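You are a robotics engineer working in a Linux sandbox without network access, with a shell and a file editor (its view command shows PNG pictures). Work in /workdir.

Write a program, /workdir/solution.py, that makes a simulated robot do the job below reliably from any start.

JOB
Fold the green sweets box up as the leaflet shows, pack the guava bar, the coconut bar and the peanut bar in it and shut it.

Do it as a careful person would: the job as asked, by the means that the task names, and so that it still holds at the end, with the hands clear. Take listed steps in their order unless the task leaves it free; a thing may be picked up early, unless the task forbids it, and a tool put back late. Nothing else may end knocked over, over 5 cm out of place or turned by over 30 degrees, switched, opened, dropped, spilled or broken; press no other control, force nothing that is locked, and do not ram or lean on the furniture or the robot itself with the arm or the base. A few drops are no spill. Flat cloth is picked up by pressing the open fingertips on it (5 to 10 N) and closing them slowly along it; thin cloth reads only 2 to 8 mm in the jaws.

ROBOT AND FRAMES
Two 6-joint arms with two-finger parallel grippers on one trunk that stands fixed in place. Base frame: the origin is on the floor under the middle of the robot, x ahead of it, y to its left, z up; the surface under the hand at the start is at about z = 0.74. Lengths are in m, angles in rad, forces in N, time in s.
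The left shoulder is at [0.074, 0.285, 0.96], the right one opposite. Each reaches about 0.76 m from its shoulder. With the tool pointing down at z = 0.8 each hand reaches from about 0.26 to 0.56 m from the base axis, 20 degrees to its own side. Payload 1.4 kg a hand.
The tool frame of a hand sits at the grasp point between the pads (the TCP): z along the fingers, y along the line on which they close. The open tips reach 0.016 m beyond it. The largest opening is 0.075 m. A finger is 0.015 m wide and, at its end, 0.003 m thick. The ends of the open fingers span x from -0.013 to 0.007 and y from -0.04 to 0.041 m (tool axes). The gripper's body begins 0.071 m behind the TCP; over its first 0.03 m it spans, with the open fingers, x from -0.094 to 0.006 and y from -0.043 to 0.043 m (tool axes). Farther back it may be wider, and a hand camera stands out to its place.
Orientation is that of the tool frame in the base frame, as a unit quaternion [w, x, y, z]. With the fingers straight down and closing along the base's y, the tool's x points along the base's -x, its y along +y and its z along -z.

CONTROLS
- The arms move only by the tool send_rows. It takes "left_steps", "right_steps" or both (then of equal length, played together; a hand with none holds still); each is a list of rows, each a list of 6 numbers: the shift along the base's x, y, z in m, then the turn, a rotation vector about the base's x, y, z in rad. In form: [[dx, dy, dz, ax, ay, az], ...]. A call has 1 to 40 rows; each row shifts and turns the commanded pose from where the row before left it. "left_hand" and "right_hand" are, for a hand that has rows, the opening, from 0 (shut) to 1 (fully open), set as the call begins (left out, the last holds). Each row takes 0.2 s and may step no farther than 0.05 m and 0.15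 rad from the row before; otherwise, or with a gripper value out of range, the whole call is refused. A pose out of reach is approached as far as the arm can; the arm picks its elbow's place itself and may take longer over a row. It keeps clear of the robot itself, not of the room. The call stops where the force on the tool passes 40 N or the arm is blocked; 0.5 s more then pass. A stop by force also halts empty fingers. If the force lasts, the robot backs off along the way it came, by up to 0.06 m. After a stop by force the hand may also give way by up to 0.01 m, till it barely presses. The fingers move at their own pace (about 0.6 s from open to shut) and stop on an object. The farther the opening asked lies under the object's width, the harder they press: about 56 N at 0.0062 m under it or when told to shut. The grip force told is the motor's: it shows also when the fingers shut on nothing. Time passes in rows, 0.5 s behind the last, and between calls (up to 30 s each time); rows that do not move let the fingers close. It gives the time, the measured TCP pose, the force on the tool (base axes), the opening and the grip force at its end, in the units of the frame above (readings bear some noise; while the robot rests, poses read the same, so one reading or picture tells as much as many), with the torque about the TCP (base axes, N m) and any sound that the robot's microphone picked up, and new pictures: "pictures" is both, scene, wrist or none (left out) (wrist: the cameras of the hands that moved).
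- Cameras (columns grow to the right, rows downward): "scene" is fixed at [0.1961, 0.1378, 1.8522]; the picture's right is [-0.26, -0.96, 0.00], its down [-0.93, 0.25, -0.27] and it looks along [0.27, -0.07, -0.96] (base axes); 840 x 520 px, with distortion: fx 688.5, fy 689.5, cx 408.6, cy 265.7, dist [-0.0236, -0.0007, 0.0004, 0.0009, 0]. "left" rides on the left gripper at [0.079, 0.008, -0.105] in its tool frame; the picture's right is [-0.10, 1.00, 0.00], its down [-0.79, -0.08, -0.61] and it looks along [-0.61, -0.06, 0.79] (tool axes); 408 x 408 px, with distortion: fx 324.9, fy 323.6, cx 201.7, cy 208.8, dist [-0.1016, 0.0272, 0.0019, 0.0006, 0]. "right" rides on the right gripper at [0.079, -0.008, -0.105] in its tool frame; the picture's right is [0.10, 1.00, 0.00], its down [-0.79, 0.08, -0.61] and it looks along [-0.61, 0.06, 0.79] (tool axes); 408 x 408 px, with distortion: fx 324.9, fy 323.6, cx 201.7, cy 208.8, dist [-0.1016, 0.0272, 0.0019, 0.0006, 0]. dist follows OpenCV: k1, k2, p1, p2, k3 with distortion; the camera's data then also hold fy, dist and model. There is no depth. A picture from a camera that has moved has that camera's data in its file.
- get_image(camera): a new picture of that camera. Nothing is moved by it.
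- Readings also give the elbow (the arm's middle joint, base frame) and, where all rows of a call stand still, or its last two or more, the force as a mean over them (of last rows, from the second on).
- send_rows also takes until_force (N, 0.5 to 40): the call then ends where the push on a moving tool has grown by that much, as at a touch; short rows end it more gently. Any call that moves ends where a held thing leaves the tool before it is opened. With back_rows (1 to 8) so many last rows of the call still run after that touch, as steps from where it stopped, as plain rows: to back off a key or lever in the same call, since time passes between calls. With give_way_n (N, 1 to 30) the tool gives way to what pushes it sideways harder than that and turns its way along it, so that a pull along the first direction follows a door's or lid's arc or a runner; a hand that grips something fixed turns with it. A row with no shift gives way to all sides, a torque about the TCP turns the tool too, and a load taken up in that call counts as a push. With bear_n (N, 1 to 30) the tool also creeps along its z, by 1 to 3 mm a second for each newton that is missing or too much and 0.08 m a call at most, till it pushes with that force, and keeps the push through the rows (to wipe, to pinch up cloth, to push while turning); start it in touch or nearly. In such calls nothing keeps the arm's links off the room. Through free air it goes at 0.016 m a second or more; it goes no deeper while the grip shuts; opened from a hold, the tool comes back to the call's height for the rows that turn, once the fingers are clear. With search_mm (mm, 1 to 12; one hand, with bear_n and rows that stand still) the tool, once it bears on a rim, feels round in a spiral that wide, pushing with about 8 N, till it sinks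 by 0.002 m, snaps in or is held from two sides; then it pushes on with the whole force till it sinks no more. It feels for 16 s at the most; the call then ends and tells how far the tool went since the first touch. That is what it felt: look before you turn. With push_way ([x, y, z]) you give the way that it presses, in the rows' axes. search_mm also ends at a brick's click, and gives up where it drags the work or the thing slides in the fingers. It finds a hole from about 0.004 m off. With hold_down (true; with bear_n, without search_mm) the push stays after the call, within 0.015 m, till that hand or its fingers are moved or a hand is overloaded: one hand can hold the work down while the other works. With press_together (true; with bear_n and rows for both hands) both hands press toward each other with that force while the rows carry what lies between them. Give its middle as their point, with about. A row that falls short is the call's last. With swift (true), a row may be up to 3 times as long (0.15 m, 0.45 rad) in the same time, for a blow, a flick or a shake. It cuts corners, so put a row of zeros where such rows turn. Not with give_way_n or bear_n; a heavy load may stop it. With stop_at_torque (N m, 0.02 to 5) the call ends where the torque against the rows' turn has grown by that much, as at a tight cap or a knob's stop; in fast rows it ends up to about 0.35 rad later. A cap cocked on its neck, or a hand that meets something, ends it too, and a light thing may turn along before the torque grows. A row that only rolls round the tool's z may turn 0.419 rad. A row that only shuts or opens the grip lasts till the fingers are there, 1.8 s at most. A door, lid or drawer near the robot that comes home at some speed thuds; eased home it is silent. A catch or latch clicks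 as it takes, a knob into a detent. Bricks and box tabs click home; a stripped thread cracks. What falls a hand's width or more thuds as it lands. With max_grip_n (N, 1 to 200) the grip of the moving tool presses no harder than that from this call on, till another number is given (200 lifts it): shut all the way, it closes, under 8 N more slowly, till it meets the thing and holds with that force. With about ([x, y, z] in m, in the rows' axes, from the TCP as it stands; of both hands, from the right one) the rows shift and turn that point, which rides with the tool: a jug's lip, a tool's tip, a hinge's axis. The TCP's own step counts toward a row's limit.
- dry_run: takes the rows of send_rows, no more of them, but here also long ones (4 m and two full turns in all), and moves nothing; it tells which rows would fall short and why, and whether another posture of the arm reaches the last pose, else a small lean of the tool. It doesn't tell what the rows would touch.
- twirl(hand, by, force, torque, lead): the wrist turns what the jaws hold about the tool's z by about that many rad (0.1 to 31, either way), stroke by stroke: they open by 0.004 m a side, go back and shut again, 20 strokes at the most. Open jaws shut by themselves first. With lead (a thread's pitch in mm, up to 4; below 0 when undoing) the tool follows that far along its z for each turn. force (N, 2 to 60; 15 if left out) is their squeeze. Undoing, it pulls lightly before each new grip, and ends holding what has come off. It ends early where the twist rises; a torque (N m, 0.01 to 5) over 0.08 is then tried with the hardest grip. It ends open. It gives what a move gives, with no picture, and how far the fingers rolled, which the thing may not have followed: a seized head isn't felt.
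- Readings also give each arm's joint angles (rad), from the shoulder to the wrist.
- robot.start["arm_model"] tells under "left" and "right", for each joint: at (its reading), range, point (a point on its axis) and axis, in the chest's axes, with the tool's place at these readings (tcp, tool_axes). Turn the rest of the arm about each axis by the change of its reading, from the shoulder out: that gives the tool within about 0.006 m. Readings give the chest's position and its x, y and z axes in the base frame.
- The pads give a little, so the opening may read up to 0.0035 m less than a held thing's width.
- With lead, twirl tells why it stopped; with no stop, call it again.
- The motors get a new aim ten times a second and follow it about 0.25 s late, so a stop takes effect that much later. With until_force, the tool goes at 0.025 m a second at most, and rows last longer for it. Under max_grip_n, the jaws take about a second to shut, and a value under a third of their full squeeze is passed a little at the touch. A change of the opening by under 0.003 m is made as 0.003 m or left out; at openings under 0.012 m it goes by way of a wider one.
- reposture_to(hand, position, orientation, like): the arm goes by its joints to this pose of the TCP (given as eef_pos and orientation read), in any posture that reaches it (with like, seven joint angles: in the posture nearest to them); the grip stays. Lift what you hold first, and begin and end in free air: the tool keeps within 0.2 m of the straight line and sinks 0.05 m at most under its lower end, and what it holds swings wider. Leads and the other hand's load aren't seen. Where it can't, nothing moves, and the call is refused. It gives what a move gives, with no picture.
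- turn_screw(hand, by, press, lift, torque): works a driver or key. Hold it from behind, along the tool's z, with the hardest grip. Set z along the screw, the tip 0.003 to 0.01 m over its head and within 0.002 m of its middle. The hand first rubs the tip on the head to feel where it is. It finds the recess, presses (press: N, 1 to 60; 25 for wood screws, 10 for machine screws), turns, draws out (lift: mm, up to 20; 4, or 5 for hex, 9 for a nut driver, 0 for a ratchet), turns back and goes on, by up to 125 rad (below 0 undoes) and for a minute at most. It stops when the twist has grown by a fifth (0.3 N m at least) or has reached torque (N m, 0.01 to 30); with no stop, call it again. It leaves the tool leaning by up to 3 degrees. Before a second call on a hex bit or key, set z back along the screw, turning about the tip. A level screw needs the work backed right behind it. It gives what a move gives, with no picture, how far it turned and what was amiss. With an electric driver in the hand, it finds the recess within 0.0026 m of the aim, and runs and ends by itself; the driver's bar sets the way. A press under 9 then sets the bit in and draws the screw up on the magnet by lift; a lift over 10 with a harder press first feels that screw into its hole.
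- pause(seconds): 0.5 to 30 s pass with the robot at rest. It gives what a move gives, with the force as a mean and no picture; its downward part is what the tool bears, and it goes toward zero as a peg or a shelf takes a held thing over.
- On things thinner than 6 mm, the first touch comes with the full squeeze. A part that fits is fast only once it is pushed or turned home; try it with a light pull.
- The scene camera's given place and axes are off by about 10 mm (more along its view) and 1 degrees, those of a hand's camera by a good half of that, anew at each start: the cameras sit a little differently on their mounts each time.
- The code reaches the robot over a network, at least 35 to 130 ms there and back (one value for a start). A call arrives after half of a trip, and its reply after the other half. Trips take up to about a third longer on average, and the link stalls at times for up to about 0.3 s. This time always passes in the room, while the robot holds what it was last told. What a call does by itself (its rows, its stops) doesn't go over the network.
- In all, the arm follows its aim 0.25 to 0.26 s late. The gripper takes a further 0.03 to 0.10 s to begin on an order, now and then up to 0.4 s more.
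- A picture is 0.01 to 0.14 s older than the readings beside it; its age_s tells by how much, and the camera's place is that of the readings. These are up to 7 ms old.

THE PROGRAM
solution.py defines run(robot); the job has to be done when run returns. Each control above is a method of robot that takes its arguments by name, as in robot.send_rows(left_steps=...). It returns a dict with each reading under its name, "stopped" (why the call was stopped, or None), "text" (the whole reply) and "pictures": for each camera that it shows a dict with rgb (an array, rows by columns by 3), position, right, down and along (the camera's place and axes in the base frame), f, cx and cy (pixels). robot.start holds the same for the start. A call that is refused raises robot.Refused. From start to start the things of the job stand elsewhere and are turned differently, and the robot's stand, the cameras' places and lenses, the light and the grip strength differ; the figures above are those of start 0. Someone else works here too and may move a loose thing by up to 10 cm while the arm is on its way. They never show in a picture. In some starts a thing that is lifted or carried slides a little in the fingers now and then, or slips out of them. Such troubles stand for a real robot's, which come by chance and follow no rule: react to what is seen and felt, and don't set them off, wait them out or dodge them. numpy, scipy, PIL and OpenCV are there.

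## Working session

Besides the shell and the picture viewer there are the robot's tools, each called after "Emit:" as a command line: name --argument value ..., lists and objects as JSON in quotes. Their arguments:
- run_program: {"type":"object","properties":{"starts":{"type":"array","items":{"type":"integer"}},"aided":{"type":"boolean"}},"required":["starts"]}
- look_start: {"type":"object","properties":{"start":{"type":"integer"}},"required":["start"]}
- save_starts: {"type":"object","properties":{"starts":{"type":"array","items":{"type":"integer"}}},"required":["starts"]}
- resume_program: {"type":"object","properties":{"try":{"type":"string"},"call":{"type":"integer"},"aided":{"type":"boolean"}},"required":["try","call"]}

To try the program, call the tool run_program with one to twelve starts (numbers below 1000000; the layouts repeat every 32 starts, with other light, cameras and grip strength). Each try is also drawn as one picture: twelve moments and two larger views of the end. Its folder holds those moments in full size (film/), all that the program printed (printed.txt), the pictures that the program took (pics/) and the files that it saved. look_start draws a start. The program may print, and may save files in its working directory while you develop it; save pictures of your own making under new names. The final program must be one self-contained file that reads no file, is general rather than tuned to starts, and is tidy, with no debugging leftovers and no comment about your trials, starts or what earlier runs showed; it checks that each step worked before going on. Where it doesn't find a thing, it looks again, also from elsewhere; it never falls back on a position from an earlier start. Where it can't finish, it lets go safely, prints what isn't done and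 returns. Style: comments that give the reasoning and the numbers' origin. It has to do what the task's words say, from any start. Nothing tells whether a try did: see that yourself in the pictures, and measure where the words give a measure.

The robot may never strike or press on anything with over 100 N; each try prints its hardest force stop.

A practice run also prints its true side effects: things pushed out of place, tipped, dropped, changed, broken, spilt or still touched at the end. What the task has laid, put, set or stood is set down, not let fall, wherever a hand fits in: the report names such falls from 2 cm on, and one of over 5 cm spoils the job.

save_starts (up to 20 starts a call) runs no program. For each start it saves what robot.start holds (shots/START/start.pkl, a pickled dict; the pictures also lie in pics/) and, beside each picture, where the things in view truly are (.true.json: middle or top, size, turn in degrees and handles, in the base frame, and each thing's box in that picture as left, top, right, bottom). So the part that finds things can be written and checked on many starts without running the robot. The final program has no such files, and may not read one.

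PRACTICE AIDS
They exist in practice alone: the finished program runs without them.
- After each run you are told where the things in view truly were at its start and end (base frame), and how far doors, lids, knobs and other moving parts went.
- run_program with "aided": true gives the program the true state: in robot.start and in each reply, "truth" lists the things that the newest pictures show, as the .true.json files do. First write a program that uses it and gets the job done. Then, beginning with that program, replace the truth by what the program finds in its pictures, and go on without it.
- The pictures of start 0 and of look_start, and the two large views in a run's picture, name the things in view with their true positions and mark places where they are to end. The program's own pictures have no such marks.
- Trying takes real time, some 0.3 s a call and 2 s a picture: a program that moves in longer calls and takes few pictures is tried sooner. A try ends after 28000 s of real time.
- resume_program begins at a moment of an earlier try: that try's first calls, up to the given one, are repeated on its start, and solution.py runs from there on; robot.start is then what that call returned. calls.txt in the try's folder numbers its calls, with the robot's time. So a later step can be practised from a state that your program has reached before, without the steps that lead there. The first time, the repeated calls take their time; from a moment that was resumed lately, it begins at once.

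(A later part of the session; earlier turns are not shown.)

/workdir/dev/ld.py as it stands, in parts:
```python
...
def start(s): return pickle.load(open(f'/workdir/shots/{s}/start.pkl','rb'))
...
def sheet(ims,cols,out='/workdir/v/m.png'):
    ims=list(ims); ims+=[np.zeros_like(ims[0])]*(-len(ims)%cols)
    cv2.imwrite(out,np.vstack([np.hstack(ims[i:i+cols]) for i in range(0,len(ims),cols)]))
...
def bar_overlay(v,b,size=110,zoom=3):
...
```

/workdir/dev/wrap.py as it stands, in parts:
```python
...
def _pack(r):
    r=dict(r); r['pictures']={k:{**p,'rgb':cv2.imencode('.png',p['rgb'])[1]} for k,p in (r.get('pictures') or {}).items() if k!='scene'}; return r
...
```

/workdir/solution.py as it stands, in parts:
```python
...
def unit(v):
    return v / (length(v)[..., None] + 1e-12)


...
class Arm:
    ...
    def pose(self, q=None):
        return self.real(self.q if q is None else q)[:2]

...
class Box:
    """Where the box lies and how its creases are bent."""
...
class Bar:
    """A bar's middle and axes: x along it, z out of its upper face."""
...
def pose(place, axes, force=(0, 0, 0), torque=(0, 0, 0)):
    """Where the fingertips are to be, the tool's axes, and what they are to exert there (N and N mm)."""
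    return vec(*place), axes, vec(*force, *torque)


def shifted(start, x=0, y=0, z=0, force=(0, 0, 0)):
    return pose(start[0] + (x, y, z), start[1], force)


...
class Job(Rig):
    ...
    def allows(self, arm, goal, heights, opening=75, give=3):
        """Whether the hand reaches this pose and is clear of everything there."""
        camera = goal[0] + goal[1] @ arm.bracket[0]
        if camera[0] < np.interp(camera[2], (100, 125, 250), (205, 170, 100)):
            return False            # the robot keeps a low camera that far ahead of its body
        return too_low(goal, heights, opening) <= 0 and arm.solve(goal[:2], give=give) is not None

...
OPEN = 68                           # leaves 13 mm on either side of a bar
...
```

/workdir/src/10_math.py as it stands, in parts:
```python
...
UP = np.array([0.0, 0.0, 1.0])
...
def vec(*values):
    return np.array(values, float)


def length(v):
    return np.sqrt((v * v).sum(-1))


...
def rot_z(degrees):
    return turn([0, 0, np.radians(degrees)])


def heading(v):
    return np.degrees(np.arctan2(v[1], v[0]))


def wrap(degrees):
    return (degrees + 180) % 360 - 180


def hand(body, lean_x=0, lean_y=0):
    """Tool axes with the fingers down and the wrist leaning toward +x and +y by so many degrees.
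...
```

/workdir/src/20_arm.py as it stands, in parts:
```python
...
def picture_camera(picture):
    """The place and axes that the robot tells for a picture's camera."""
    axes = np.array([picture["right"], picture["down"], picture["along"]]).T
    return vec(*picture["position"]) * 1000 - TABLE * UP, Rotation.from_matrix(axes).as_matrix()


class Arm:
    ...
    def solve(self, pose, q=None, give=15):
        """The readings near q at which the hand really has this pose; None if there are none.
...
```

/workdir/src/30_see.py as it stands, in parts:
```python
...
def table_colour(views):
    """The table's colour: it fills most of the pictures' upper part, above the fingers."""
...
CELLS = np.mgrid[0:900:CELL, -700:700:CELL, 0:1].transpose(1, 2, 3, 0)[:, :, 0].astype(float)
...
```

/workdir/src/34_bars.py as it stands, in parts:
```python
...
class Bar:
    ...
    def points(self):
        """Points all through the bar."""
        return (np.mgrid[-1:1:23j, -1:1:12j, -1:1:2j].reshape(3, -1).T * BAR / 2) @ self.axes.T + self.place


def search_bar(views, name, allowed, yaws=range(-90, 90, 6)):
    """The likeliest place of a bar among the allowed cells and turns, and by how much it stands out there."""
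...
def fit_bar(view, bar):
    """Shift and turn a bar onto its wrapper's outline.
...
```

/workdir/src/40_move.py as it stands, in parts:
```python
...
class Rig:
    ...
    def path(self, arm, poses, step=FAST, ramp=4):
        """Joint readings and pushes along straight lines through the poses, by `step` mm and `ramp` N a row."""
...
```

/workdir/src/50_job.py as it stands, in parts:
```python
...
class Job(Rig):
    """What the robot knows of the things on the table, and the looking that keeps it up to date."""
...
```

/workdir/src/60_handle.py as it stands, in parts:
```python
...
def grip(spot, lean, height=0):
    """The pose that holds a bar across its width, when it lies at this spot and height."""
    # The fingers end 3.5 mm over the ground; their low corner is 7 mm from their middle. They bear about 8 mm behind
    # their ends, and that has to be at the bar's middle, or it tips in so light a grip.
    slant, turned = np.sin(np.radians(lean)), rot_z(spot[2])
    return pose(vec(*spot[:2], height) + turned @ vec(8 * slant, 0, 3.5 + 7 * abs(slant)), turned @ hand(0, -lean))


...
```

```bash
cd /workdir; cat src/34_bars.py; cat dev/wrap.py | head -120; cat dev/build.sh
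```

```text
# ---------------------------------------------------------------- seeing the bars

BARS = ("guava", "coconut", "peanut")
BAR = vec(85, 42, 17)               # a bar's length, width and height, measured in pictures


class Bar:
    """A bar's middle and axes: x along it, z out of its upper face."""

    def __init__(self, name, place, axes):
        self.name, self.place, self.axes = name, place, axes

    @property
    def spot(self):
        return vec(*self.place[:2], heading(self.axes[:, 0]))

    def points(self):
        """Points all through the bar."""
        return (np.mgrid[-1:1:23j, -1:1:12j, -1:1:2j].reshape(3, -1).T * BAR / 2) @ self.axes.T + self.place


def search_bar(views, name, allowed, yaws=range(-90, 90, 6)):
    """The likeliest place of a bar among the allowed cells and turns, and by how much it stands out there."""
    votes = from_above(views, [verdict(view, name, -2) + np.float32((2, 0)) for view in views], BAR[2])
    square = np.mgrid[-16:17, -16:17, 0:1].transpose(1, 2, 3, 0)[:, :, 0] * CELL
    best = None, -np.inf
    for yaw in yaws:
        beyond = (np.abs(square @ rot_z(yaw)) - BAR / 2).max(2)
        face, ring = beyond < 0, (beyond > 3) & (beyond < 15)
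        score = np.where(allowed, cv2.filter2D(votes, -1, face / face.sum() - ring / ring.sum()), -3)
        if score.max() > best[1]:
            best = Bar(name, CELLS.reshape(-1, 3)[score.argmax()] + UP * BAR[2] / 2, rot_z(yaw)), score.max()
    return best


def fit_bar(view, bar):
    """Shift and turn a bar onto its wrapper's outline.

    Returns the bar, and whether it shows there: at least two edges must, and all in view but one (shade may hide it).
    """
    # Shade and glare tint a wrapper and the table alike: so compare the two across each edge.
    image, camera = verdict(view, bar.name, -6), view.camera
    image[..., 0] = cv2.morphologyEx(image.prod(2), cv2.MORPH_CLOSE, np.ones((5, 5)))     # without the print
    outs = np.array([(1, 0, 0), (-1, 0, 0), (0, 1, 0), (0, -1, 0)])[:, None]
    half = BAR / 2 - (1.5, 1, 1.5)          # its edges are rounded
    rim = (outs + cross(outs, UP) * np.linspace(-0.8, 0.8, 12)[:, None] + UP) * half
    bands = outs * vec(0.8, 1.6, 2.5, 4, 6, 9)[:, None, None, None]

    def moved(x):
        return Bar(bar.name, bar.place + bar.axes @ vec(*x[:2], 0), bar.axes @ turn(UP * x[2] / 40))

    def contrast(x):
        """For each band, edge and point along it: the contrast, and whether it is in view."""
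        # The outline runs along the foot of the sides that face the camera, and along the top of the others.
        trial = moved(x)
        facing = (((camera[0] - trial.place) @ trial.axes - rim) * outs).sum(2) > 0
        points = np.array([rim - bands, rim + bands]) - facing[..., None] * UP * 2 * half[2]
        pixels = view.project(points @ trial.axes.T + trial.place, camera)
        inside, outside = sample(image, pixels.reshape(12, -1, 2)).reshape(2, 6, 4, 12, 2)
        return np.clip((inside - outside)[..., 0] / 2, -1, 1), np.minimum(inside, outside)[..., 1]

    def cost(x):
        # What is out of view counts as nearly right, or the bar would be drawn into the picture.
        clear, shown = contrast(x)
        return ((0.8 - clear) * shown).sum()

    x = np.zeros(3)
    for size in (6, 2):
        options = {"initial_simplex": x + size * np.eye(4, 3), "xatol": 0.1, "fatol": 1}
        x = minimize(cost, x, method="Nelder-Mead", options=options).x
    clear, shown = (part[2:].mean(0) for part in contrast(x))
    in_view = shown.sum(1) > 5
    edges = (clear * shown).sum(1)[in_view] / shown.sum(1)[in_view]
    return moved(x), sum(edges > 0.3) >= max(2, len(edges) - 1)




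# ================================================================ development wrapper
import pickle, time, traceback, copy, sys
np.set_printoptions(suppress=True,precision=1,linewidth=200)
def _pack(r):
    r=dict(r); r['pictures']={k:{**p,'rgb':cv2.imencode('.png',p['rgb'])[1]} for k,p in (r.get('pictures') or {}).items() if k!='scene'}; return r
def _unpack(r):
    r=dict(r); r['pictures']={k:{**p,'rgb':cv2.imdecode(p['rgb'],1)} for k,p in r['pictures'].items()}; return r
_ARM='errors table_colour carries command goal lead push q width grip'.split()
def snap(job):
    plain={k:v for k,v in job.__dict__.items() if k not in 'robot left right arms box table bars tips sightings'.split()}
    return copy.deepcopy(dict(plain=plain,arms=[{k:getattr(a,k) for k in _ARM} for a in job.arms],box=(job.box.spot,job.box.angles),
        bars={n:(b.place,b.axes) for n,b in job.bars.items()},stage=TAP.stage))
def restore(job,s,log):
    s=copy.deepcopy(s); s['plain'].pop('heard',0); job.__dict__.update(s['plain'])
    for a,d in zip(job.arms,s['arms']): a.__dict__.update(d)
    job.box=Box(*s['box'][0],s['box'][1]); job.bars={n:Bar(n,*b) for n,b in s['bars'].items()}
    job.table=Table.__new__(Table); job.table.__dict__.update(log[0].get('table',{}))
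class Tap:
    def __init__(s,robot,old=None):
        s.robot=robot; s.log=old or [_pack(robot.start)]; s.start=_unpack(s.log[0]); s.stage=0; s.job=None
        s.Refused=robot.Refused if robot else KeyboardInterrupt; s.A={}; s.T={}; s.live=True
        for r in s.log: s.note(r)
    @property
    def n(s): return len(s.log)-1
    def note(s,r):
        s.last=r
        for t in r.get('truth',[]):
            if 'now' in t and t['name'][17:] in LONG: s.A[LONG[t['name'][17:]]]=t['now']
            elif 'centre' in t: s.T[t['name']]=t
    def send_rows(s,**k):
        r=_pack(s.robot.send_rows(**k)); r['call']=k; r['state']=snap(s.job); f=sys._getframe(1); w=[]
        while f and len(w)<2:
            if f.f_code.co_name not in ('send','play','move','go','move_both','g','travel','approach','_go2'): w.append(f'{f.f_code.co_name}:{f.f_lineno-f.f_code.co_firstlineno}')
            f=f.f_back
        r['where']=' '.join(w)
        if r['stopped'] or 'short by' in r['text']:
            t=[l for l in r['text'].split('\n') if 'short by' in l or 'stopped in' in l][0]
            print(len(s.log),'STOP',w[0],t.replace('out of reach, approached as far as the arm can','').replace('the force on the tool passed its limit at','').split('(the readings')[0][:130])
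        if r.get('heard'): print(len(s.log),'heard',r['heard'])
        s.log.append(r); r=_unpack(r); s.note(r); return r
LONG={'front wall':'front','back wall':'back','lid':'lid','tuck flap':'tuck'}
for s_,n_ in ((1,'right'),(-1,'left')):
    LONG|={f'{n_} outer wall':('outer',s_),f'{n_} wall top':('top',s_),f'{n_} inner wall':('inner',s_),f'{n_} front ear':('front ear',s_),f'{n_} back ear':('back ear',s_),f'{n_} lid wing':('wing',s_)}
def short(k): return k[0].upper() if isinstance(k,str) else ('R' if k[1]>0 else 'L')+''.join(w[0] for w in k[0].split()).upper()
def fmt(A,lim=2.5): return ' '.join(f'{short(k)}{A[k]:.0f}' for k in CREASES if abs(A.get(k,0))>lim)
def true_spot(tap,name='green sweets box'):
    t=tap.T.get(name); return None if t is None else vec(t['centre'][0]*1000,t['centre'][1]*1000,t['yaw'])
_run=run; STAGES='prepare fold_walls fold_sides pack_bars shut_box'.split()
def run(robot):
    global TAP
    old=None
    if robot.start['t']>0:
        import glob,os
        for d in sorted(glob.glob('/workdir/runs/*/calls.txt'))[::-1]:
            d=os.path.dirname(d)
            if any(f" {robot.start['t']+e:.1f} s" in open(d+'/calls.txt').read() for e in np.arange(-1,1.05,.1)) and os.path.exists(d+'/log.pkl'):
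                lg=pickle.load(open(d+'/log.pkl','rb')); k=[i for i,r in enumerate(lg) if all(np.allclose(r[q],robot.start[q],rtol=0,atol=e) for q,e in (('t',1.05),('left_eef_pos',.008),('right_eef_pos',.008)))]
                k.sort(key=lambda i:abs(lg[i]['t']-robot.start['t'])+200*sum(length(vec(*lg[i][q])-robot.start[q]) for q in ('left_eef_pos','right_eef_pos')))
                if k and 'state' in lg[k[0]]: old=lg[:k[0]+1]; break
        assert old,[robot.start[q] for q in ('t','left_eef_pos','right_eef_pos')]
        if any(old[-1][q]!=robot.start[q] for q in ('t','left_eef_pos')): print([(old[-1][q],robot.start[q]) for q in ('t','left_eef_pos')])
    TAP=Tap(robot,old); s0=old and (old[-1].get('after') or old[-1]['state']); init=Job.__init__
    def init2(job,r):
        init(job,r); TAP.job=job
        if old:
            restore(job,s0,old)
            for a in job.arms: a.read(old[-1])
    Job.__init__=init2
    for i,name in enumerate(STAGES):
        def stage(job,i=i,f=globals()[name]):
            TAP.stage=i
            if old and 'exp' in globals():
                if i==s0['stage']: exp(job)
            elif (not old or i>=s0['stage']) and i<=globals().get('LAST',9): f(job)
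        globals()[name]=stage
    out=sys.stdout; sys.stdout=open('full.txt','w',buffering=1)
    try: _run(TAP)
    except Exception: traceback.print_exc(limit=-4,file=sys.stdout)
    finally:
        if TAP.job.table: TAP.log[0]['table']=TAP.job.table.__dict__
        pickle.dump(TAP.log,open('log.pkl','wb')); print('calls',TAP.n,'t',TAP.last['t']); sys.stdout=out; t=open('full.txt').read().split('\n'); print('troubles',sum('Trouble' in l for l in t),'|',t[-3][:200])
#!/bin/bash
# build.sh final | build.sh [extra.py]
cd /workdir
if [ "$1" = final ]; then cat src/*.py > solution.py; exit; fi
cat src/*.py $1 dev/wrap.py dev/hooks.py > solution.py
python -c "import ast;ast.parse(open('solution.py').read())"
```

```bash
cd /workdir; dev/x <<'E'
d='runs/089_start222/pics/'
ims=[]
fs=[f for f in sorted(os.listdir(d)) if f.endswith('left.png')]
only=[f for f in fs if not os.path.exists(d+f.replace('left','right')) and 19<int(f[:3])<420]
for f in only[:20]:
    j=json.load(open(d+f.replace('png','json')))
    print(f,np.round(np.array(j['position'])*1000),np.round(j['along'],2))
    im=cv2.resize(cv2.imread(d+f),(280,280)); cv2.putText(im,f[:3],(3,20),0,.7,(0,0,255),2); ims.append(im)
sheet(ims,5)
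s=start(1022) if os.path.exists('shots/1022') else None
j=Job(Tap(None,[_pack(s)]))
a=j.left
for yaw in (-13,167):
  for lean in (0,-16,16,32):
    row=[]
    for dx in (-20,-10,-5,0,5,10,20):
        row.append(''.join('Y' if a.solve(grip(vec(607+dx,174,yaw),lean,h)[:2],give=3) is not None else '-' for h in (0,24,60)))
    print(yaw,lean,row)
print(a.limits)
E
```

```text
020_left.png [493. 200. 897.] [ 0.8 -0.2 -0.5]
042_left.png [493. 203. 896.] [ 0.8 -0.2 -0.6]
060_left.png [493. 200. 892.] [ 0.8 -0.2 -0.5]
084_left.png [495. 199. 893.] [ 0.8 -0.2 -0.5]
102_left.png [494. 200. 896.] [ 0.8 -0.2 -0.5]
127_left.png [495. 211. 896.] [ 0.8 -0.3 -0.5]
148_left.png [492. 202. 896.] [ 0.8 -0.2 -0.5]
167_left.png [497. 199. 901.] [ 0.8 -0.2 -0.5]
187_left.png [496. 201. 898.] [ 0.8 -0.2 -0.5]
203_left.png [494. 205. 894.] [ 0.8 -0.2 -0.5]
235_left.png [494. 199. 900.] [ 0.8 -0.2 -0.5]
253_left.png [496. 200. 895.] [ 0.8 -0.2 -0.5]
268_left.png [494. 200. 891.] [ 0.8 -0.2 -0.5]
287_left.png [491. 199. 894.] [ 0.8 -0.2 -0.5]
308_left.png [494. 199. 894.] [ 0.8 -0.2 -0.5]
333_left.png [495. 200. 897.] [ 0.8 -0.2 -0.5]
350_left.png [495. 198. 903.] [ 0.8 -0.2 -0.5]
365_left.png [494. 198. 897.] [ 0.8 -0.2 -0.5]
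382_left.png [497. 198. 901.] [ 0.8 -0.2 -0.5]
398_left.png [498. 204. 901.] [ 0.8 -0.2 -0.5]
-13 0 ['---', '---', '---', '---', '---', '---', '---']
-13 -16 ['---', '---', '---', '---', '---', '---', '---']
-13 16 ['YYY', 'YYY', 'YY-', 'Y--', '---', '---', '---']
-13 32 ['YYY', 'YYY', 'YYY', 'YYY', 'YYY', 'YYY', 'YYY']
167 0 ['---', '---', '---', '---', '---', '---', '---']
167 -16 ['---', '---', '---', '---', '---', '---', '---']
167 16 ['---', '---', '---', '---', '---', '---', '---']
167 32 ['---', '---', '---', '---', '---', '---', '---']
[[-2.5 -1.5  0.1 -1.5  0.1 -2. ]
 [ 2.9  2.   3.   1.5  3.   2. ]]
```

View /workdir/v/m.png

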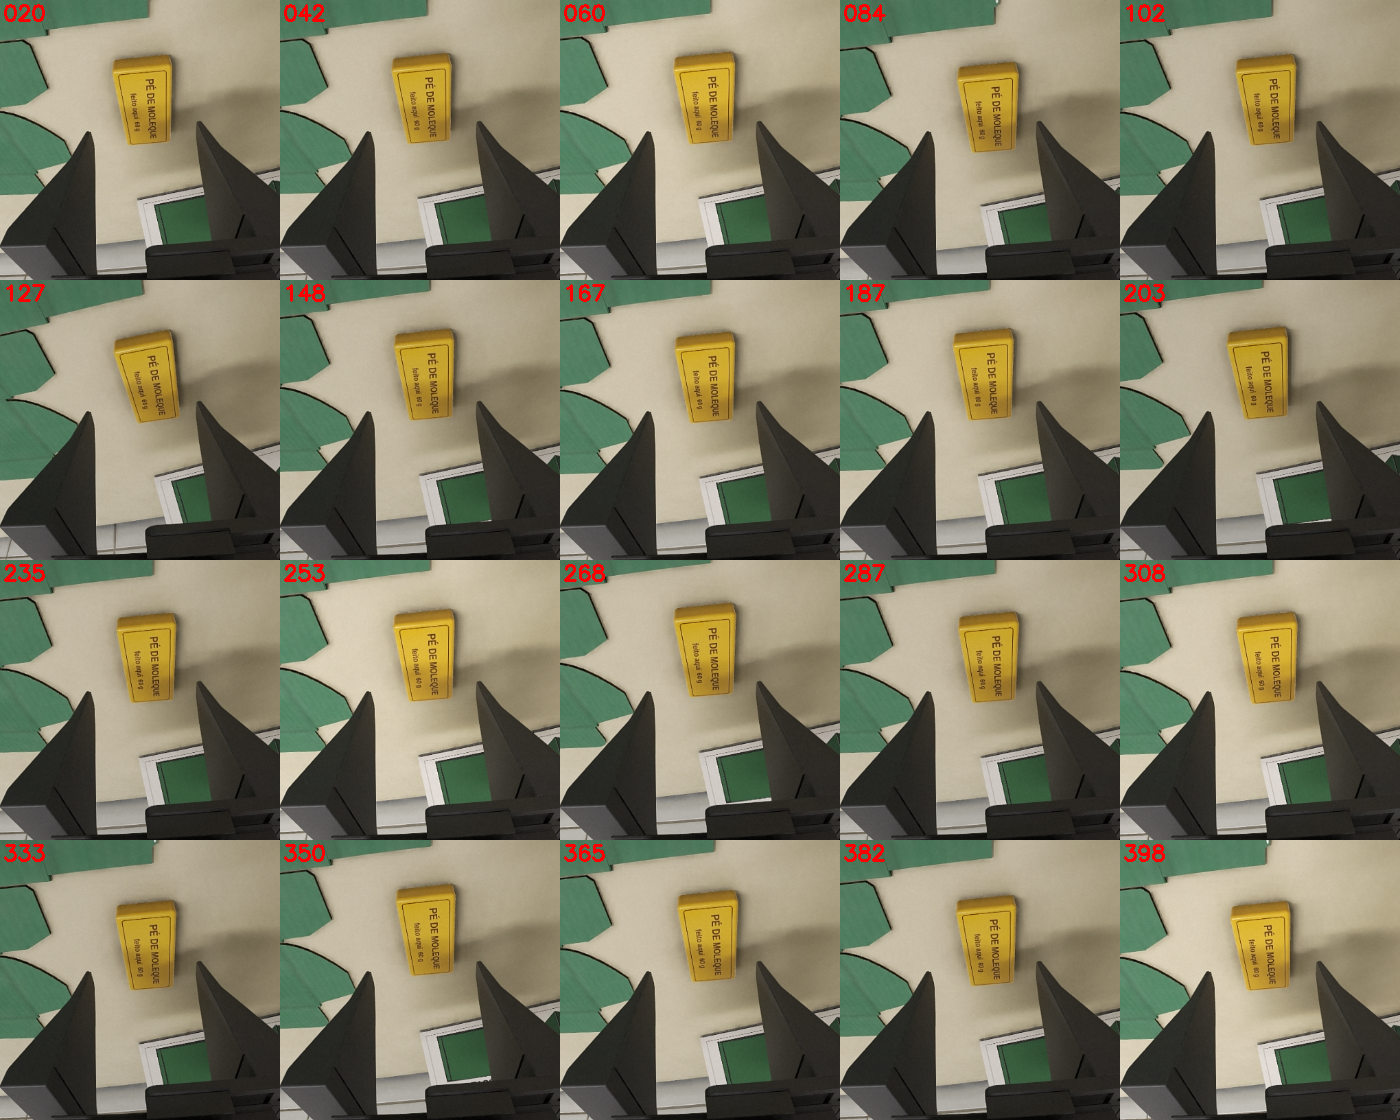

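```bash
cd /workdir; sed -n 1,75p src/30_see.py; cat dev/hooks.py; dev/x <<'E'
s=start(1000); j=Job(Tap(None,[_pack(s)]))
def choose(b,spare):
    near=j.left if b[1]>0 else j.right
    plane=heading(b-near.points[0]); spots=sorted((b,b+180*UP),key=lambda s:abs(wrap(s[2]-plane)))
    far=rot_z(plane)@vec(spare,0,0)
    for lean in (0,-16,16,32):
        for sp in spots:
            if all(near.solve(grip(sp+f,lean,h)[:2],give=3) is not None for h,f in ((0,0),(60,0),(60,far))): return lean
def draw(b,spare):
    arm=j.left if b[1]>0 else j.right; plane=heading(b-arm.points[0]); far=rot_z(plane)@vec(spare,0,0)
    for lean in (25,35,45,52):
        for body in (-70,70):
            ax=rot_z(plane)@hand(body*arm.side,-lean)
            if all(arm.solve((vec(b[0],b[1],8.5+h)+f,ax),give=3) is not None for h,f in ((8,0),(60,0),(60,far))): return lean,body
for n in range(1000,1032):
    seen={}
    for f in glob.glob(f'shots/{n}/pics/*.true.json'):
        d=json.load(open(f)); d=d if isinstance(d,list) else d.get('things',d)
        for t in d:
            if t['name'].endswith('bar'): seen[t['name']]=vec(t['centre'][0]*1000,t['centre'][1]*1000,t['yaw'])
    for k,b in seen.items():
        if b[0]>540: print(n%32,k,b.round(),[choose(b,sp) for sp in (0,15,30)],[draw(b,sp) for sp in (0,30)] if choose(b,30) is None else '')
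E
```

```text
# ---------------------------------------------------------------- seeing the box

class View:
    """A hand camera's picture, with the arm's readings of that moment."""

    def __init__(self, arm, picture):
        self.arm, self.q, self.picture = arm, arm.q.copy(), picture

    @property
    def camera(self):
        return self.arm.camera(self.q)

    @property
    def too_bright(self):
        return self.arm.table_colour[1] > 0.9 * CLIPPED

    def project(self, points, camera=None):
        """The pixels of points; far outside the picture for points that are out of view."""
        place, axes = camera or self.camera
        local, lens = (points - place) @ axes, self.picture
        x, y = (local[..., i] / np.maximum(local[..., 2], 1) for i in (0, 1))
        k1, k2, p1, p2, k3 = lens["dist"]
        r = np.minimum(x * x + y * y, 2.0)
        gain = 1 + r * (k1 + r * (k2 + r * k3))
        u = lens["f"] * (x * gain + 2 * p1 * x * y + p2 * (r + 2 * x * x)) + lens["cx"]
        v = lens["fy"] * (y * gain + p1 * (r + 2 * y * y) + 2 * p2 * x * y) + lens["cy"]
        return np.stack([u, v], -1)

    @cached_property
    def tints(self):
        """Per pixel: green less red; green over red and blue over green, as shares; 1 if it shows anything.

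        The table's colour counts as white, which takes out the camera's cast and brightness, and shade
        does not change the shares. Wide dark grey patches show nothing: they are the grippers.
        """
        colours = cv2.GaussianBlur(self.picture["rgb"] / self.arm.table_colour, (0, 0), 0.6)
        red, green, blue = colours.transpose(2, 0, 1)
        red = np.where(self.picture["rgb"][..., 0] < CLIPPED, red, np.maximum(red, green))
        greenness, blueness = (green - red) / (green + red + 0.06), (blue - green) / (blue + green + 0.06)
        dark = ((colours.max(2) < 0.5) & (np.abs(greenness) < GREEN) & (blueness > -0.25)).astype(np.uint8)
        dark = cv2.dilate(cv2.morphologyEx(dark, cv2.MORPH_OPEN, np.ones((7, 7))), np.ones((3, 3)))
        return np.dstack([green - red, greenness, blueness, 1 - dark])


GREEN = 0.12                        # the card's greenness is 0.2 or more, the table's 0
CLIPPED = 250                       # from here on, a pixel's colour value may be cut off


def sample(image, pixels):
    pixels = np.clip(pixels, -1e4, 1e4).astype(np.float32)
    return cv2.remap(image, pixels[..., 0], pixels[..., 1], cv2.INTER_LINEAR)


def table_colour(views):
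    """The table's colour: it fills most of the pictures' upper part, above the fingers."""
    rgb = np.array([view.picture["rgb"][:160:4, ::4] for view in views], np.float32).reshape(-1, 3)
    rgb = rgb[(rgb[:, 0] > 0.9 * rgb[:, 1]) & (rgb[:, 0] < 1.35 * rgb[:, 1])]
    colour = np.median(rgb, axis=0)
    for channel in np.flatnonzero(colour > CLIPPED):
        # What a bright camera cuts off follows from the blue, in the ratio of parts that are just dark enough.
        near = rgb[(rgb[:, channel] > CLIPPED - 30) & (rgb[:, channel] < CLIPPED - 5)]
        colour[channel] = colour[2] * np.median(near[:, channel] / near[:, 2])
    return colour


def match_borders(view, tints, camera, box, reach):
    """Look across each border that the box should show for the end of the green, within `reach` pixels.

    Returns points, ways outward, panels, pixels per mm, and how many pixels outward the border is seen
    (NaN where it is missing).
    """
    points, out, panel = box.borders(camera[0])
    pixels = view.project(points, camera)
    across = view.project(points + out, camera) - pixels
    shown = (sample(tints, pixels[None] + unit(across) * vec(-3, 3)[:, None, None])[..., 3] > 0.99).all(0)
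def _hook(cls,name,after):
    f=getattr(cls,name) if cls else globals()[name]
    def g(*a,**k):
        r=f(*a,**k); after(r,*a,**k); TAP.log[-1]['after']=snap(TAP.job)
        return r
    setattr(cls,name,g) if cls else globals().__setitem__(name,g)
def _n(v): return ','.join('%.0f'%u for u in v)
_last={}
def _state(job):
    t=true_spot(TAP); e=job.box.spot; A=job.box.angles
    s=f'{TAP.n} t{TAP.last["t"]:.0f} {_n(e)}'
    if t is not None: s+=f' d{_n(np.r_[(e-t)[:2],wrap(e[2]-t[2])])}'
    for k in CREASES:
        a,b=A[k],TAP.A.get(k,A[k])
        if abs(a-b)>(11 if k in job.locked else 8): s+=f' {short(k)}{a:.0f}!{b:.0f}'
        elif abs(b-_last.get(k,0))>4: s+=f' {short(k)}{b:.0f}'; _last[k]=b
    return s
_hook(Job,'attempt',lambda r,job,what,step:print(step.__name__[:4] if 0 else ' '.join(w for w in what.split() if w not in('the','a'))[:14],_state(job)))
_hook(Job,'calibrate',lambda r,job,*a:print('cal',_state(job),len(job.sightings[-1][1])))
def _bars(job):
    return ' '.join(f'{n[0]}({_n(b.spot)})'+(f'd({_n((b.spot-t)[:2])})' if (t:=true_spot(TAP,n+" bar")) is not None and length((b.spot-t)[:2])>20 else '') for n,b in job.bars.items())
_hook(Job,'find_bars',lambda r,job,*a:print(TAP.n,'bars',_bars(job)) if TAP.n<20 or 'd(' in _bars(job) else None)
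_hook(None,'choose_stations',lambda r,job:print('W',job.crosswise) if length(job.crosswise-CROSSWISE) else None)
_hook(None,'park',lambda r,job,name,needed:print(TAP.n,'parked',name[0],_n(job.bars[name].spot)))
_hook(Job,'see',lambda r,job,*a:print(f'({r.seen}/{r.missing})',end=' ') if r.missing>0.12*r.seen else None)
_conf=Job.confirm
def _confirm(self,views,loose=4):
    import sys
    if sys._getframe(1).f_code.co_name=='pack':
        f=fit_box(views,self.box,self.doubts(),loose,reaches=(4*loose,2*loose,7,5,4,3,3)); print(f'[{f.seen}/{f.missing} {_n(f.box.spot-self.box.spot)}]',end=' ')
    return _conf(self,views,loose)
Job.confirm=_confirm
9 peanut bar [550. 235. 171.] [16, 16, 16] 
11 guava bar [657. 295. -75.] [None, None, None] [(25, -70), (35, -70)]
14 peanut bar [597.  99.  -7.] [32, 32, 32] 
20 peanut bar [647. 157. -88.] [None, None, None] [(25, -70), (35, -70)]
22 coconut bar [ 563. -205.  164.] [16, 16, 16] 
25 coconut bar [ 600. -365. -114.] [-16, None, None] [(25, -70), (25, -70)]
26 peanut bar [ 613.  249. -141.] [32, 32, 32] 
27 peanut bar [594. 249.  51.] [16, 32, 32] 
30 peanut bar [607. 174. -13.] [32, 32, 32] 
4 peanut bar [575. 133. 167.] [16, 32, 32] 
5 peanut bar [587. 345. -29.] [16, 16, 32] 
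```

```bash
cd /workdir; sed -n 1,36p src/45_table.py; grep -n "def verdict" -A32 src/*.py | cut -d- -f3- | head -50; dev/x <<'E'
d='runs/089_start222/pics/'
s=start(1000); j=Job(Tap(None,[_pack(s)])); a=j.left
class V(View):
    @property
    def camera(s): return picture_camera(s.picture)
def load(f):
    p=json.load(open(d+f+'.json')); p['rgb']=cv2.imread(d+f+'.png')[...,::-1].copy(); return V(a,p)
a.table_colour=table_colour([load(f'{n:03d}_left') for n in (2,3,4,6)]); print(a.table_colour)
ims=[]
for n in (20,42,60,84,102,127,148,167):
    v=load(f'{n:03d}_left'); aim=vec(597,176,-13)
    near=length(CELLS-aim*(1,1,0))<40
    b0=search_bar([v],'peanut',near,aim[2]+np.arange(-12,13,6))[0]
    b,shows=fit_bar(v,b0); print(n,b0.spot,b.spot,shows); ims.append(bar_overlay(v,b,170,2))
sheet(ims[:4],2)
E
```

```text
# ---------------------------------------------------------------- room on the table

def distance_to(points):
    """A map of how far each cell is from the nearest of these points."""
    empty = np.ones(CELLS.shape[:2], bool)
    empty[cell_of(points)] = False
    return ndimage.distance_transform_edt(empty) * CELL


class Table:
    """Maps of the table without the box and the bars, from views of it while the blank is flat.

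    room: how far each cell is from anything that stands on the table or was not seen.
    support: how far it is from that and from the table's edge.
    """

    def __init__(self, views, blank):
        votes = from_above(views, [verdict(view, "table") for view in views])
        bare = ndimage.binary_opening(votes > 0, np.ones((4, 4)))
        under = distance_to(blank.points()) < 11
        patches = ndimage.label(bare | under)[0]
        bare &= patches == patches[cell_of(blank.place)]
        # Patches that are narrower than two bars are bars, shade or glare.
        other = ~bare & ~under
        other &= ndimage.maximum_filter(ndimage.minimum_filter(other, 25), 35)
        # The patch that reaches from the robot's trunk to the table's near edge is only air.
        patches = ndimage.label(other & (CELLS[..., 0] < 400))[0]
        air = (patches == patches[cell_of(np.zeros(2))]) & (CELLS[..., 0] > 110)
        self.room = ndimage.distance_transform_edt(~other | air) * CELL
        self.support = ndimage.distance_transform_edt(~other) * CELL


def outside_of_hand(opening):
    """Points on the outside of a hand, in the tool's frame from the fingertips (measured in pictures)."""
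    fin = ((0, -4), (8, -11), (16, -19), (27, -31), (38, -43), (48, -59), (58, -75), (66, -94))    # depth, slant
    fingers = [(x, side * (opening / 2 + thick), -depth) for depth, slant in fin for x in np.linspace(slant, 7, 5)

    """Per pixel: how surely it shows this thing, from `least` to 1, and whether it shows anything.

    The numbers are the tints that lie midway between the thing's own and those of its surroundings.
    """
    (_, green, blue, shows), rgb, most = view.tints.transpose(2, 0, 1), view.picture["rgb"], 1
    if view.too_bright:
        # A camera that cuts off the table's green shows it too blue, and the white wrapper only as bluer still.
        if what == "table":
            blue = np.where(rgb[..., 1] < CLIPPED, blue, 0.026 * (rgb[..., 2] >= CLIPPED))     # burnt out: in doubt
        most = 6 if what == "coconut" else 1
    margins = {"card": [(green - GREEN) / 0.05],
               "table": [(0.08 - np.abs(green)) / 0.02, (0.028 - blue) / 0.01, (blue + 0.15) / 0.02],
               "guava": [(-0.18 - green) / 0.1, (blue + 0.12) / 0.05],
               "peanut": [(-0.27 - blue) / 0.1, (green + 0.25) / 0.05],
               "coconut": [(blue - 0.028) / 0.02, (green + 0.1) / 0.05 * most]}[what]
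    return np.dstack([np.clip(np.min(margins, axis=0), least, most), shows])


def search_box(views, box, yaws):
    """Of all places on the table and these turns, those at which the box's faces are seen green best."""
    points, verdicts = Box(0, 0, 0, box.angles).faces()[::2], [verdict(view, "card") for view in views]
    if min(box.angles["outer", side] for side in SIDES) > 45:
        points = points[points[:, 2] > 10]      # once the walls stand, bars may hide the floor
    levels, rim = 16 * np.rint(points[:, 2] / 16), 80
    maps = {level: np.pad(from_above(views, verdicts, level), rim) for level in set(levels)}
    rows, columns = CELLS.shape[:2]
    best = -np.inf, box
    for yaw in yaws:
        cells = np.rint(points @ rot_z(yaw).T / CELL).astype(int) + rim
        score = sum(maps[level][i:i + rows, j:j + columns] for (i, j, _), level in zip(cells, levels))
        if score.max() > best[0]:
            best = score.max(), Box(*CELLS.reshape(-1, 3)[score.argmax(), :2], yaw, box.angles)
[197. 186. 160.]
20 [632. 164. -13.] [641.2 159.2 -13.4] False
42 [632. 168. -13.] [638.  168.5 -12.5] True
60 [628. 168. -13.] [634.6 164.  -12.5] True
84 [636. 168. -13.] [648.2 160.  -12.9] False
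102 [632. 168. -13.] [640.6 161.3 -11.8] False
127 [628. 168. -13.] [635.6 163.  -12.9] True
148 [628. 168. -13.] [634.1 164.4 -12.8] True
167 [636. 168. -13.] [648.1 161.2 -25.7] True
```

View /workdir/v/m.png

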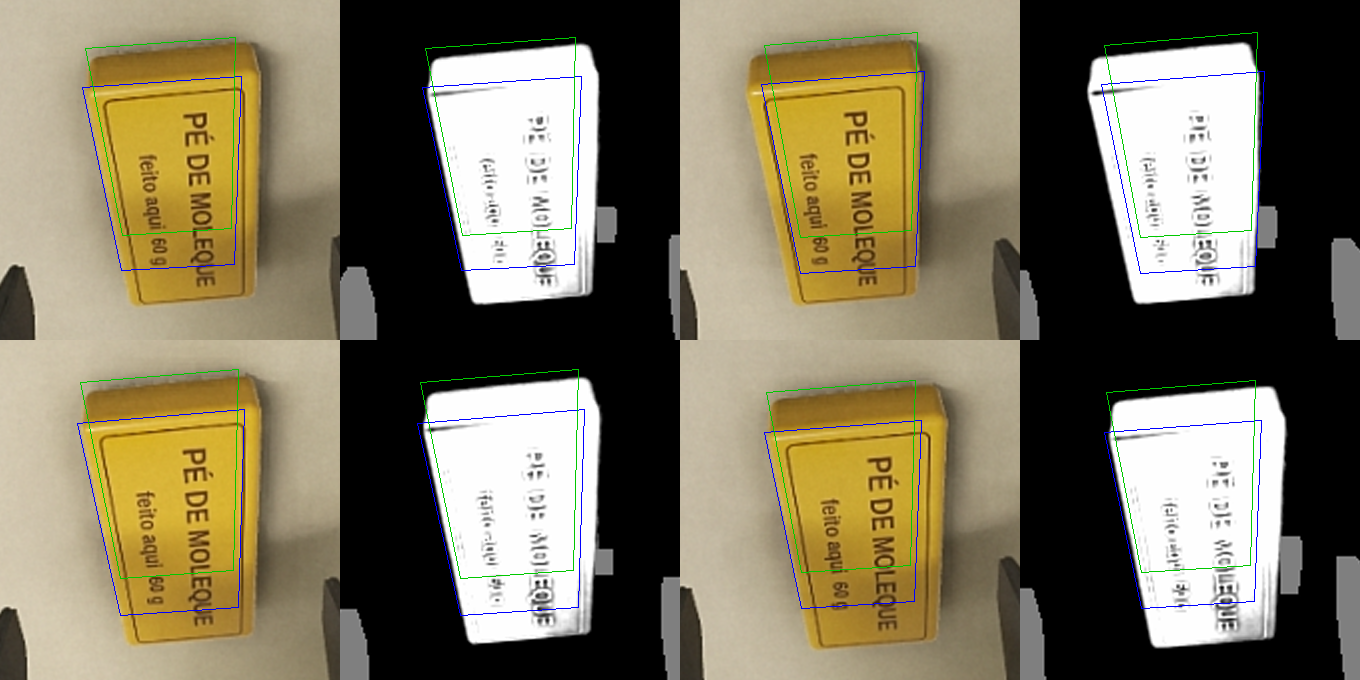

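```bash
cd /workdir; echo "LAST=0" > dev/first.py; dev/e dev/first.py <<'E'
rep('''def way_to_grip(job, name, leans):''','''def comes_down(job, arm, goal, heights, opening):
    """Whether the hand is free to come down to this pose from 60 mm over it, with 30 mm of reach to spare.

    A far bar may lie 10 mm beyond where it is seen, and an arm that is stretched straight reads unsteadily.
    """
    above, spare = shifted(goal, z=60), 30 * unit((goal[0] - arm.points[0]) * (1, 1, 0))
    return (all(job.allows(arm, step, heights, opening) for step in (goal, above))
            and arm.solve(shifted(above, *spare)[:2], give=8) is not None)


def way_to_grip(job, name, leans):''')
rep('''                if all(job.allows(arm, grip(spot, lean, height), heights, OPEN) for height in (0, 60)):
''','''                if comes_down(job, arm, grip(spot, lean), heights, OPEN):
''')
rep('''    axes = next((axes for axes in turns if all(job.allows(arm, pose(bar.place + UP * height, axes), heights, 0)
                                               for height in (8, 60))), None)
''','''    axes = next((axes for axes in turns if comes_down(job, arm, pose(bar.place + UP * 8, axes), heights, 0)), None)
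''')
E
grep -n "^LAST" solution.py; dev/x <<'E'
s=start(1000); j=Job(Tap(None,[_pack(s)])); H=np.zeros(CELLS.shape[:2]); j.heights=lambda without=None:H; j.box=Box(400,0,0)
for b in ((657,295,-75),(647,157,-88),(600,-365,-114),(594,249,51),(607,174,-13),(597,174,-13),(613,249,-141),(597,99,-7),(575,133,167),(587,345,-29),(700,200,0),(720,100,90)):
    j.bars={'p':Bar('p',vec(b[0],b[1],8.5),rot_z(b[2]))}; w=way_to_grip(j,'p',(0,-16,16,32)); bar=j.bars['p']
    arm=j.left if b[1]>0 else j.right; plane=heading(bar.place-arm.points[0])
    d=next(((lean,body) for lean in (25,35,45,52) for body in (-70,70) if comes_down(j,arm,pose(bar.place+UP*8,rot_z(plane)@hand(body*arm.side,-lean)),H,0)),None)
    print(b,w and (w[0].name,w[1]),d)
E
```

```text
2027:LAST=0
(657, 295, -75) None (35, -70)
(647, 157, -88) None (35, -70)
(600, -365, -114) None (25, -70)
(594, 249, 51) ('left', 32) (25, -70)
(607, 174, -13) ('left', 32) (25, -70)
(597, 174, -13) ('left', 32) (25, -70)
(613, 249, -141) ('left', 32) (25, -70)
(597, 99, -7) ('left', 32) (25, -70)
(575, 133, 167) ('left', 32) (25, -70)
(587, 345, -29) ('left', 32) (25, -70)
(700, 200, 0) None (45, -70)
(720, 100, 90) None (52, -70)
```

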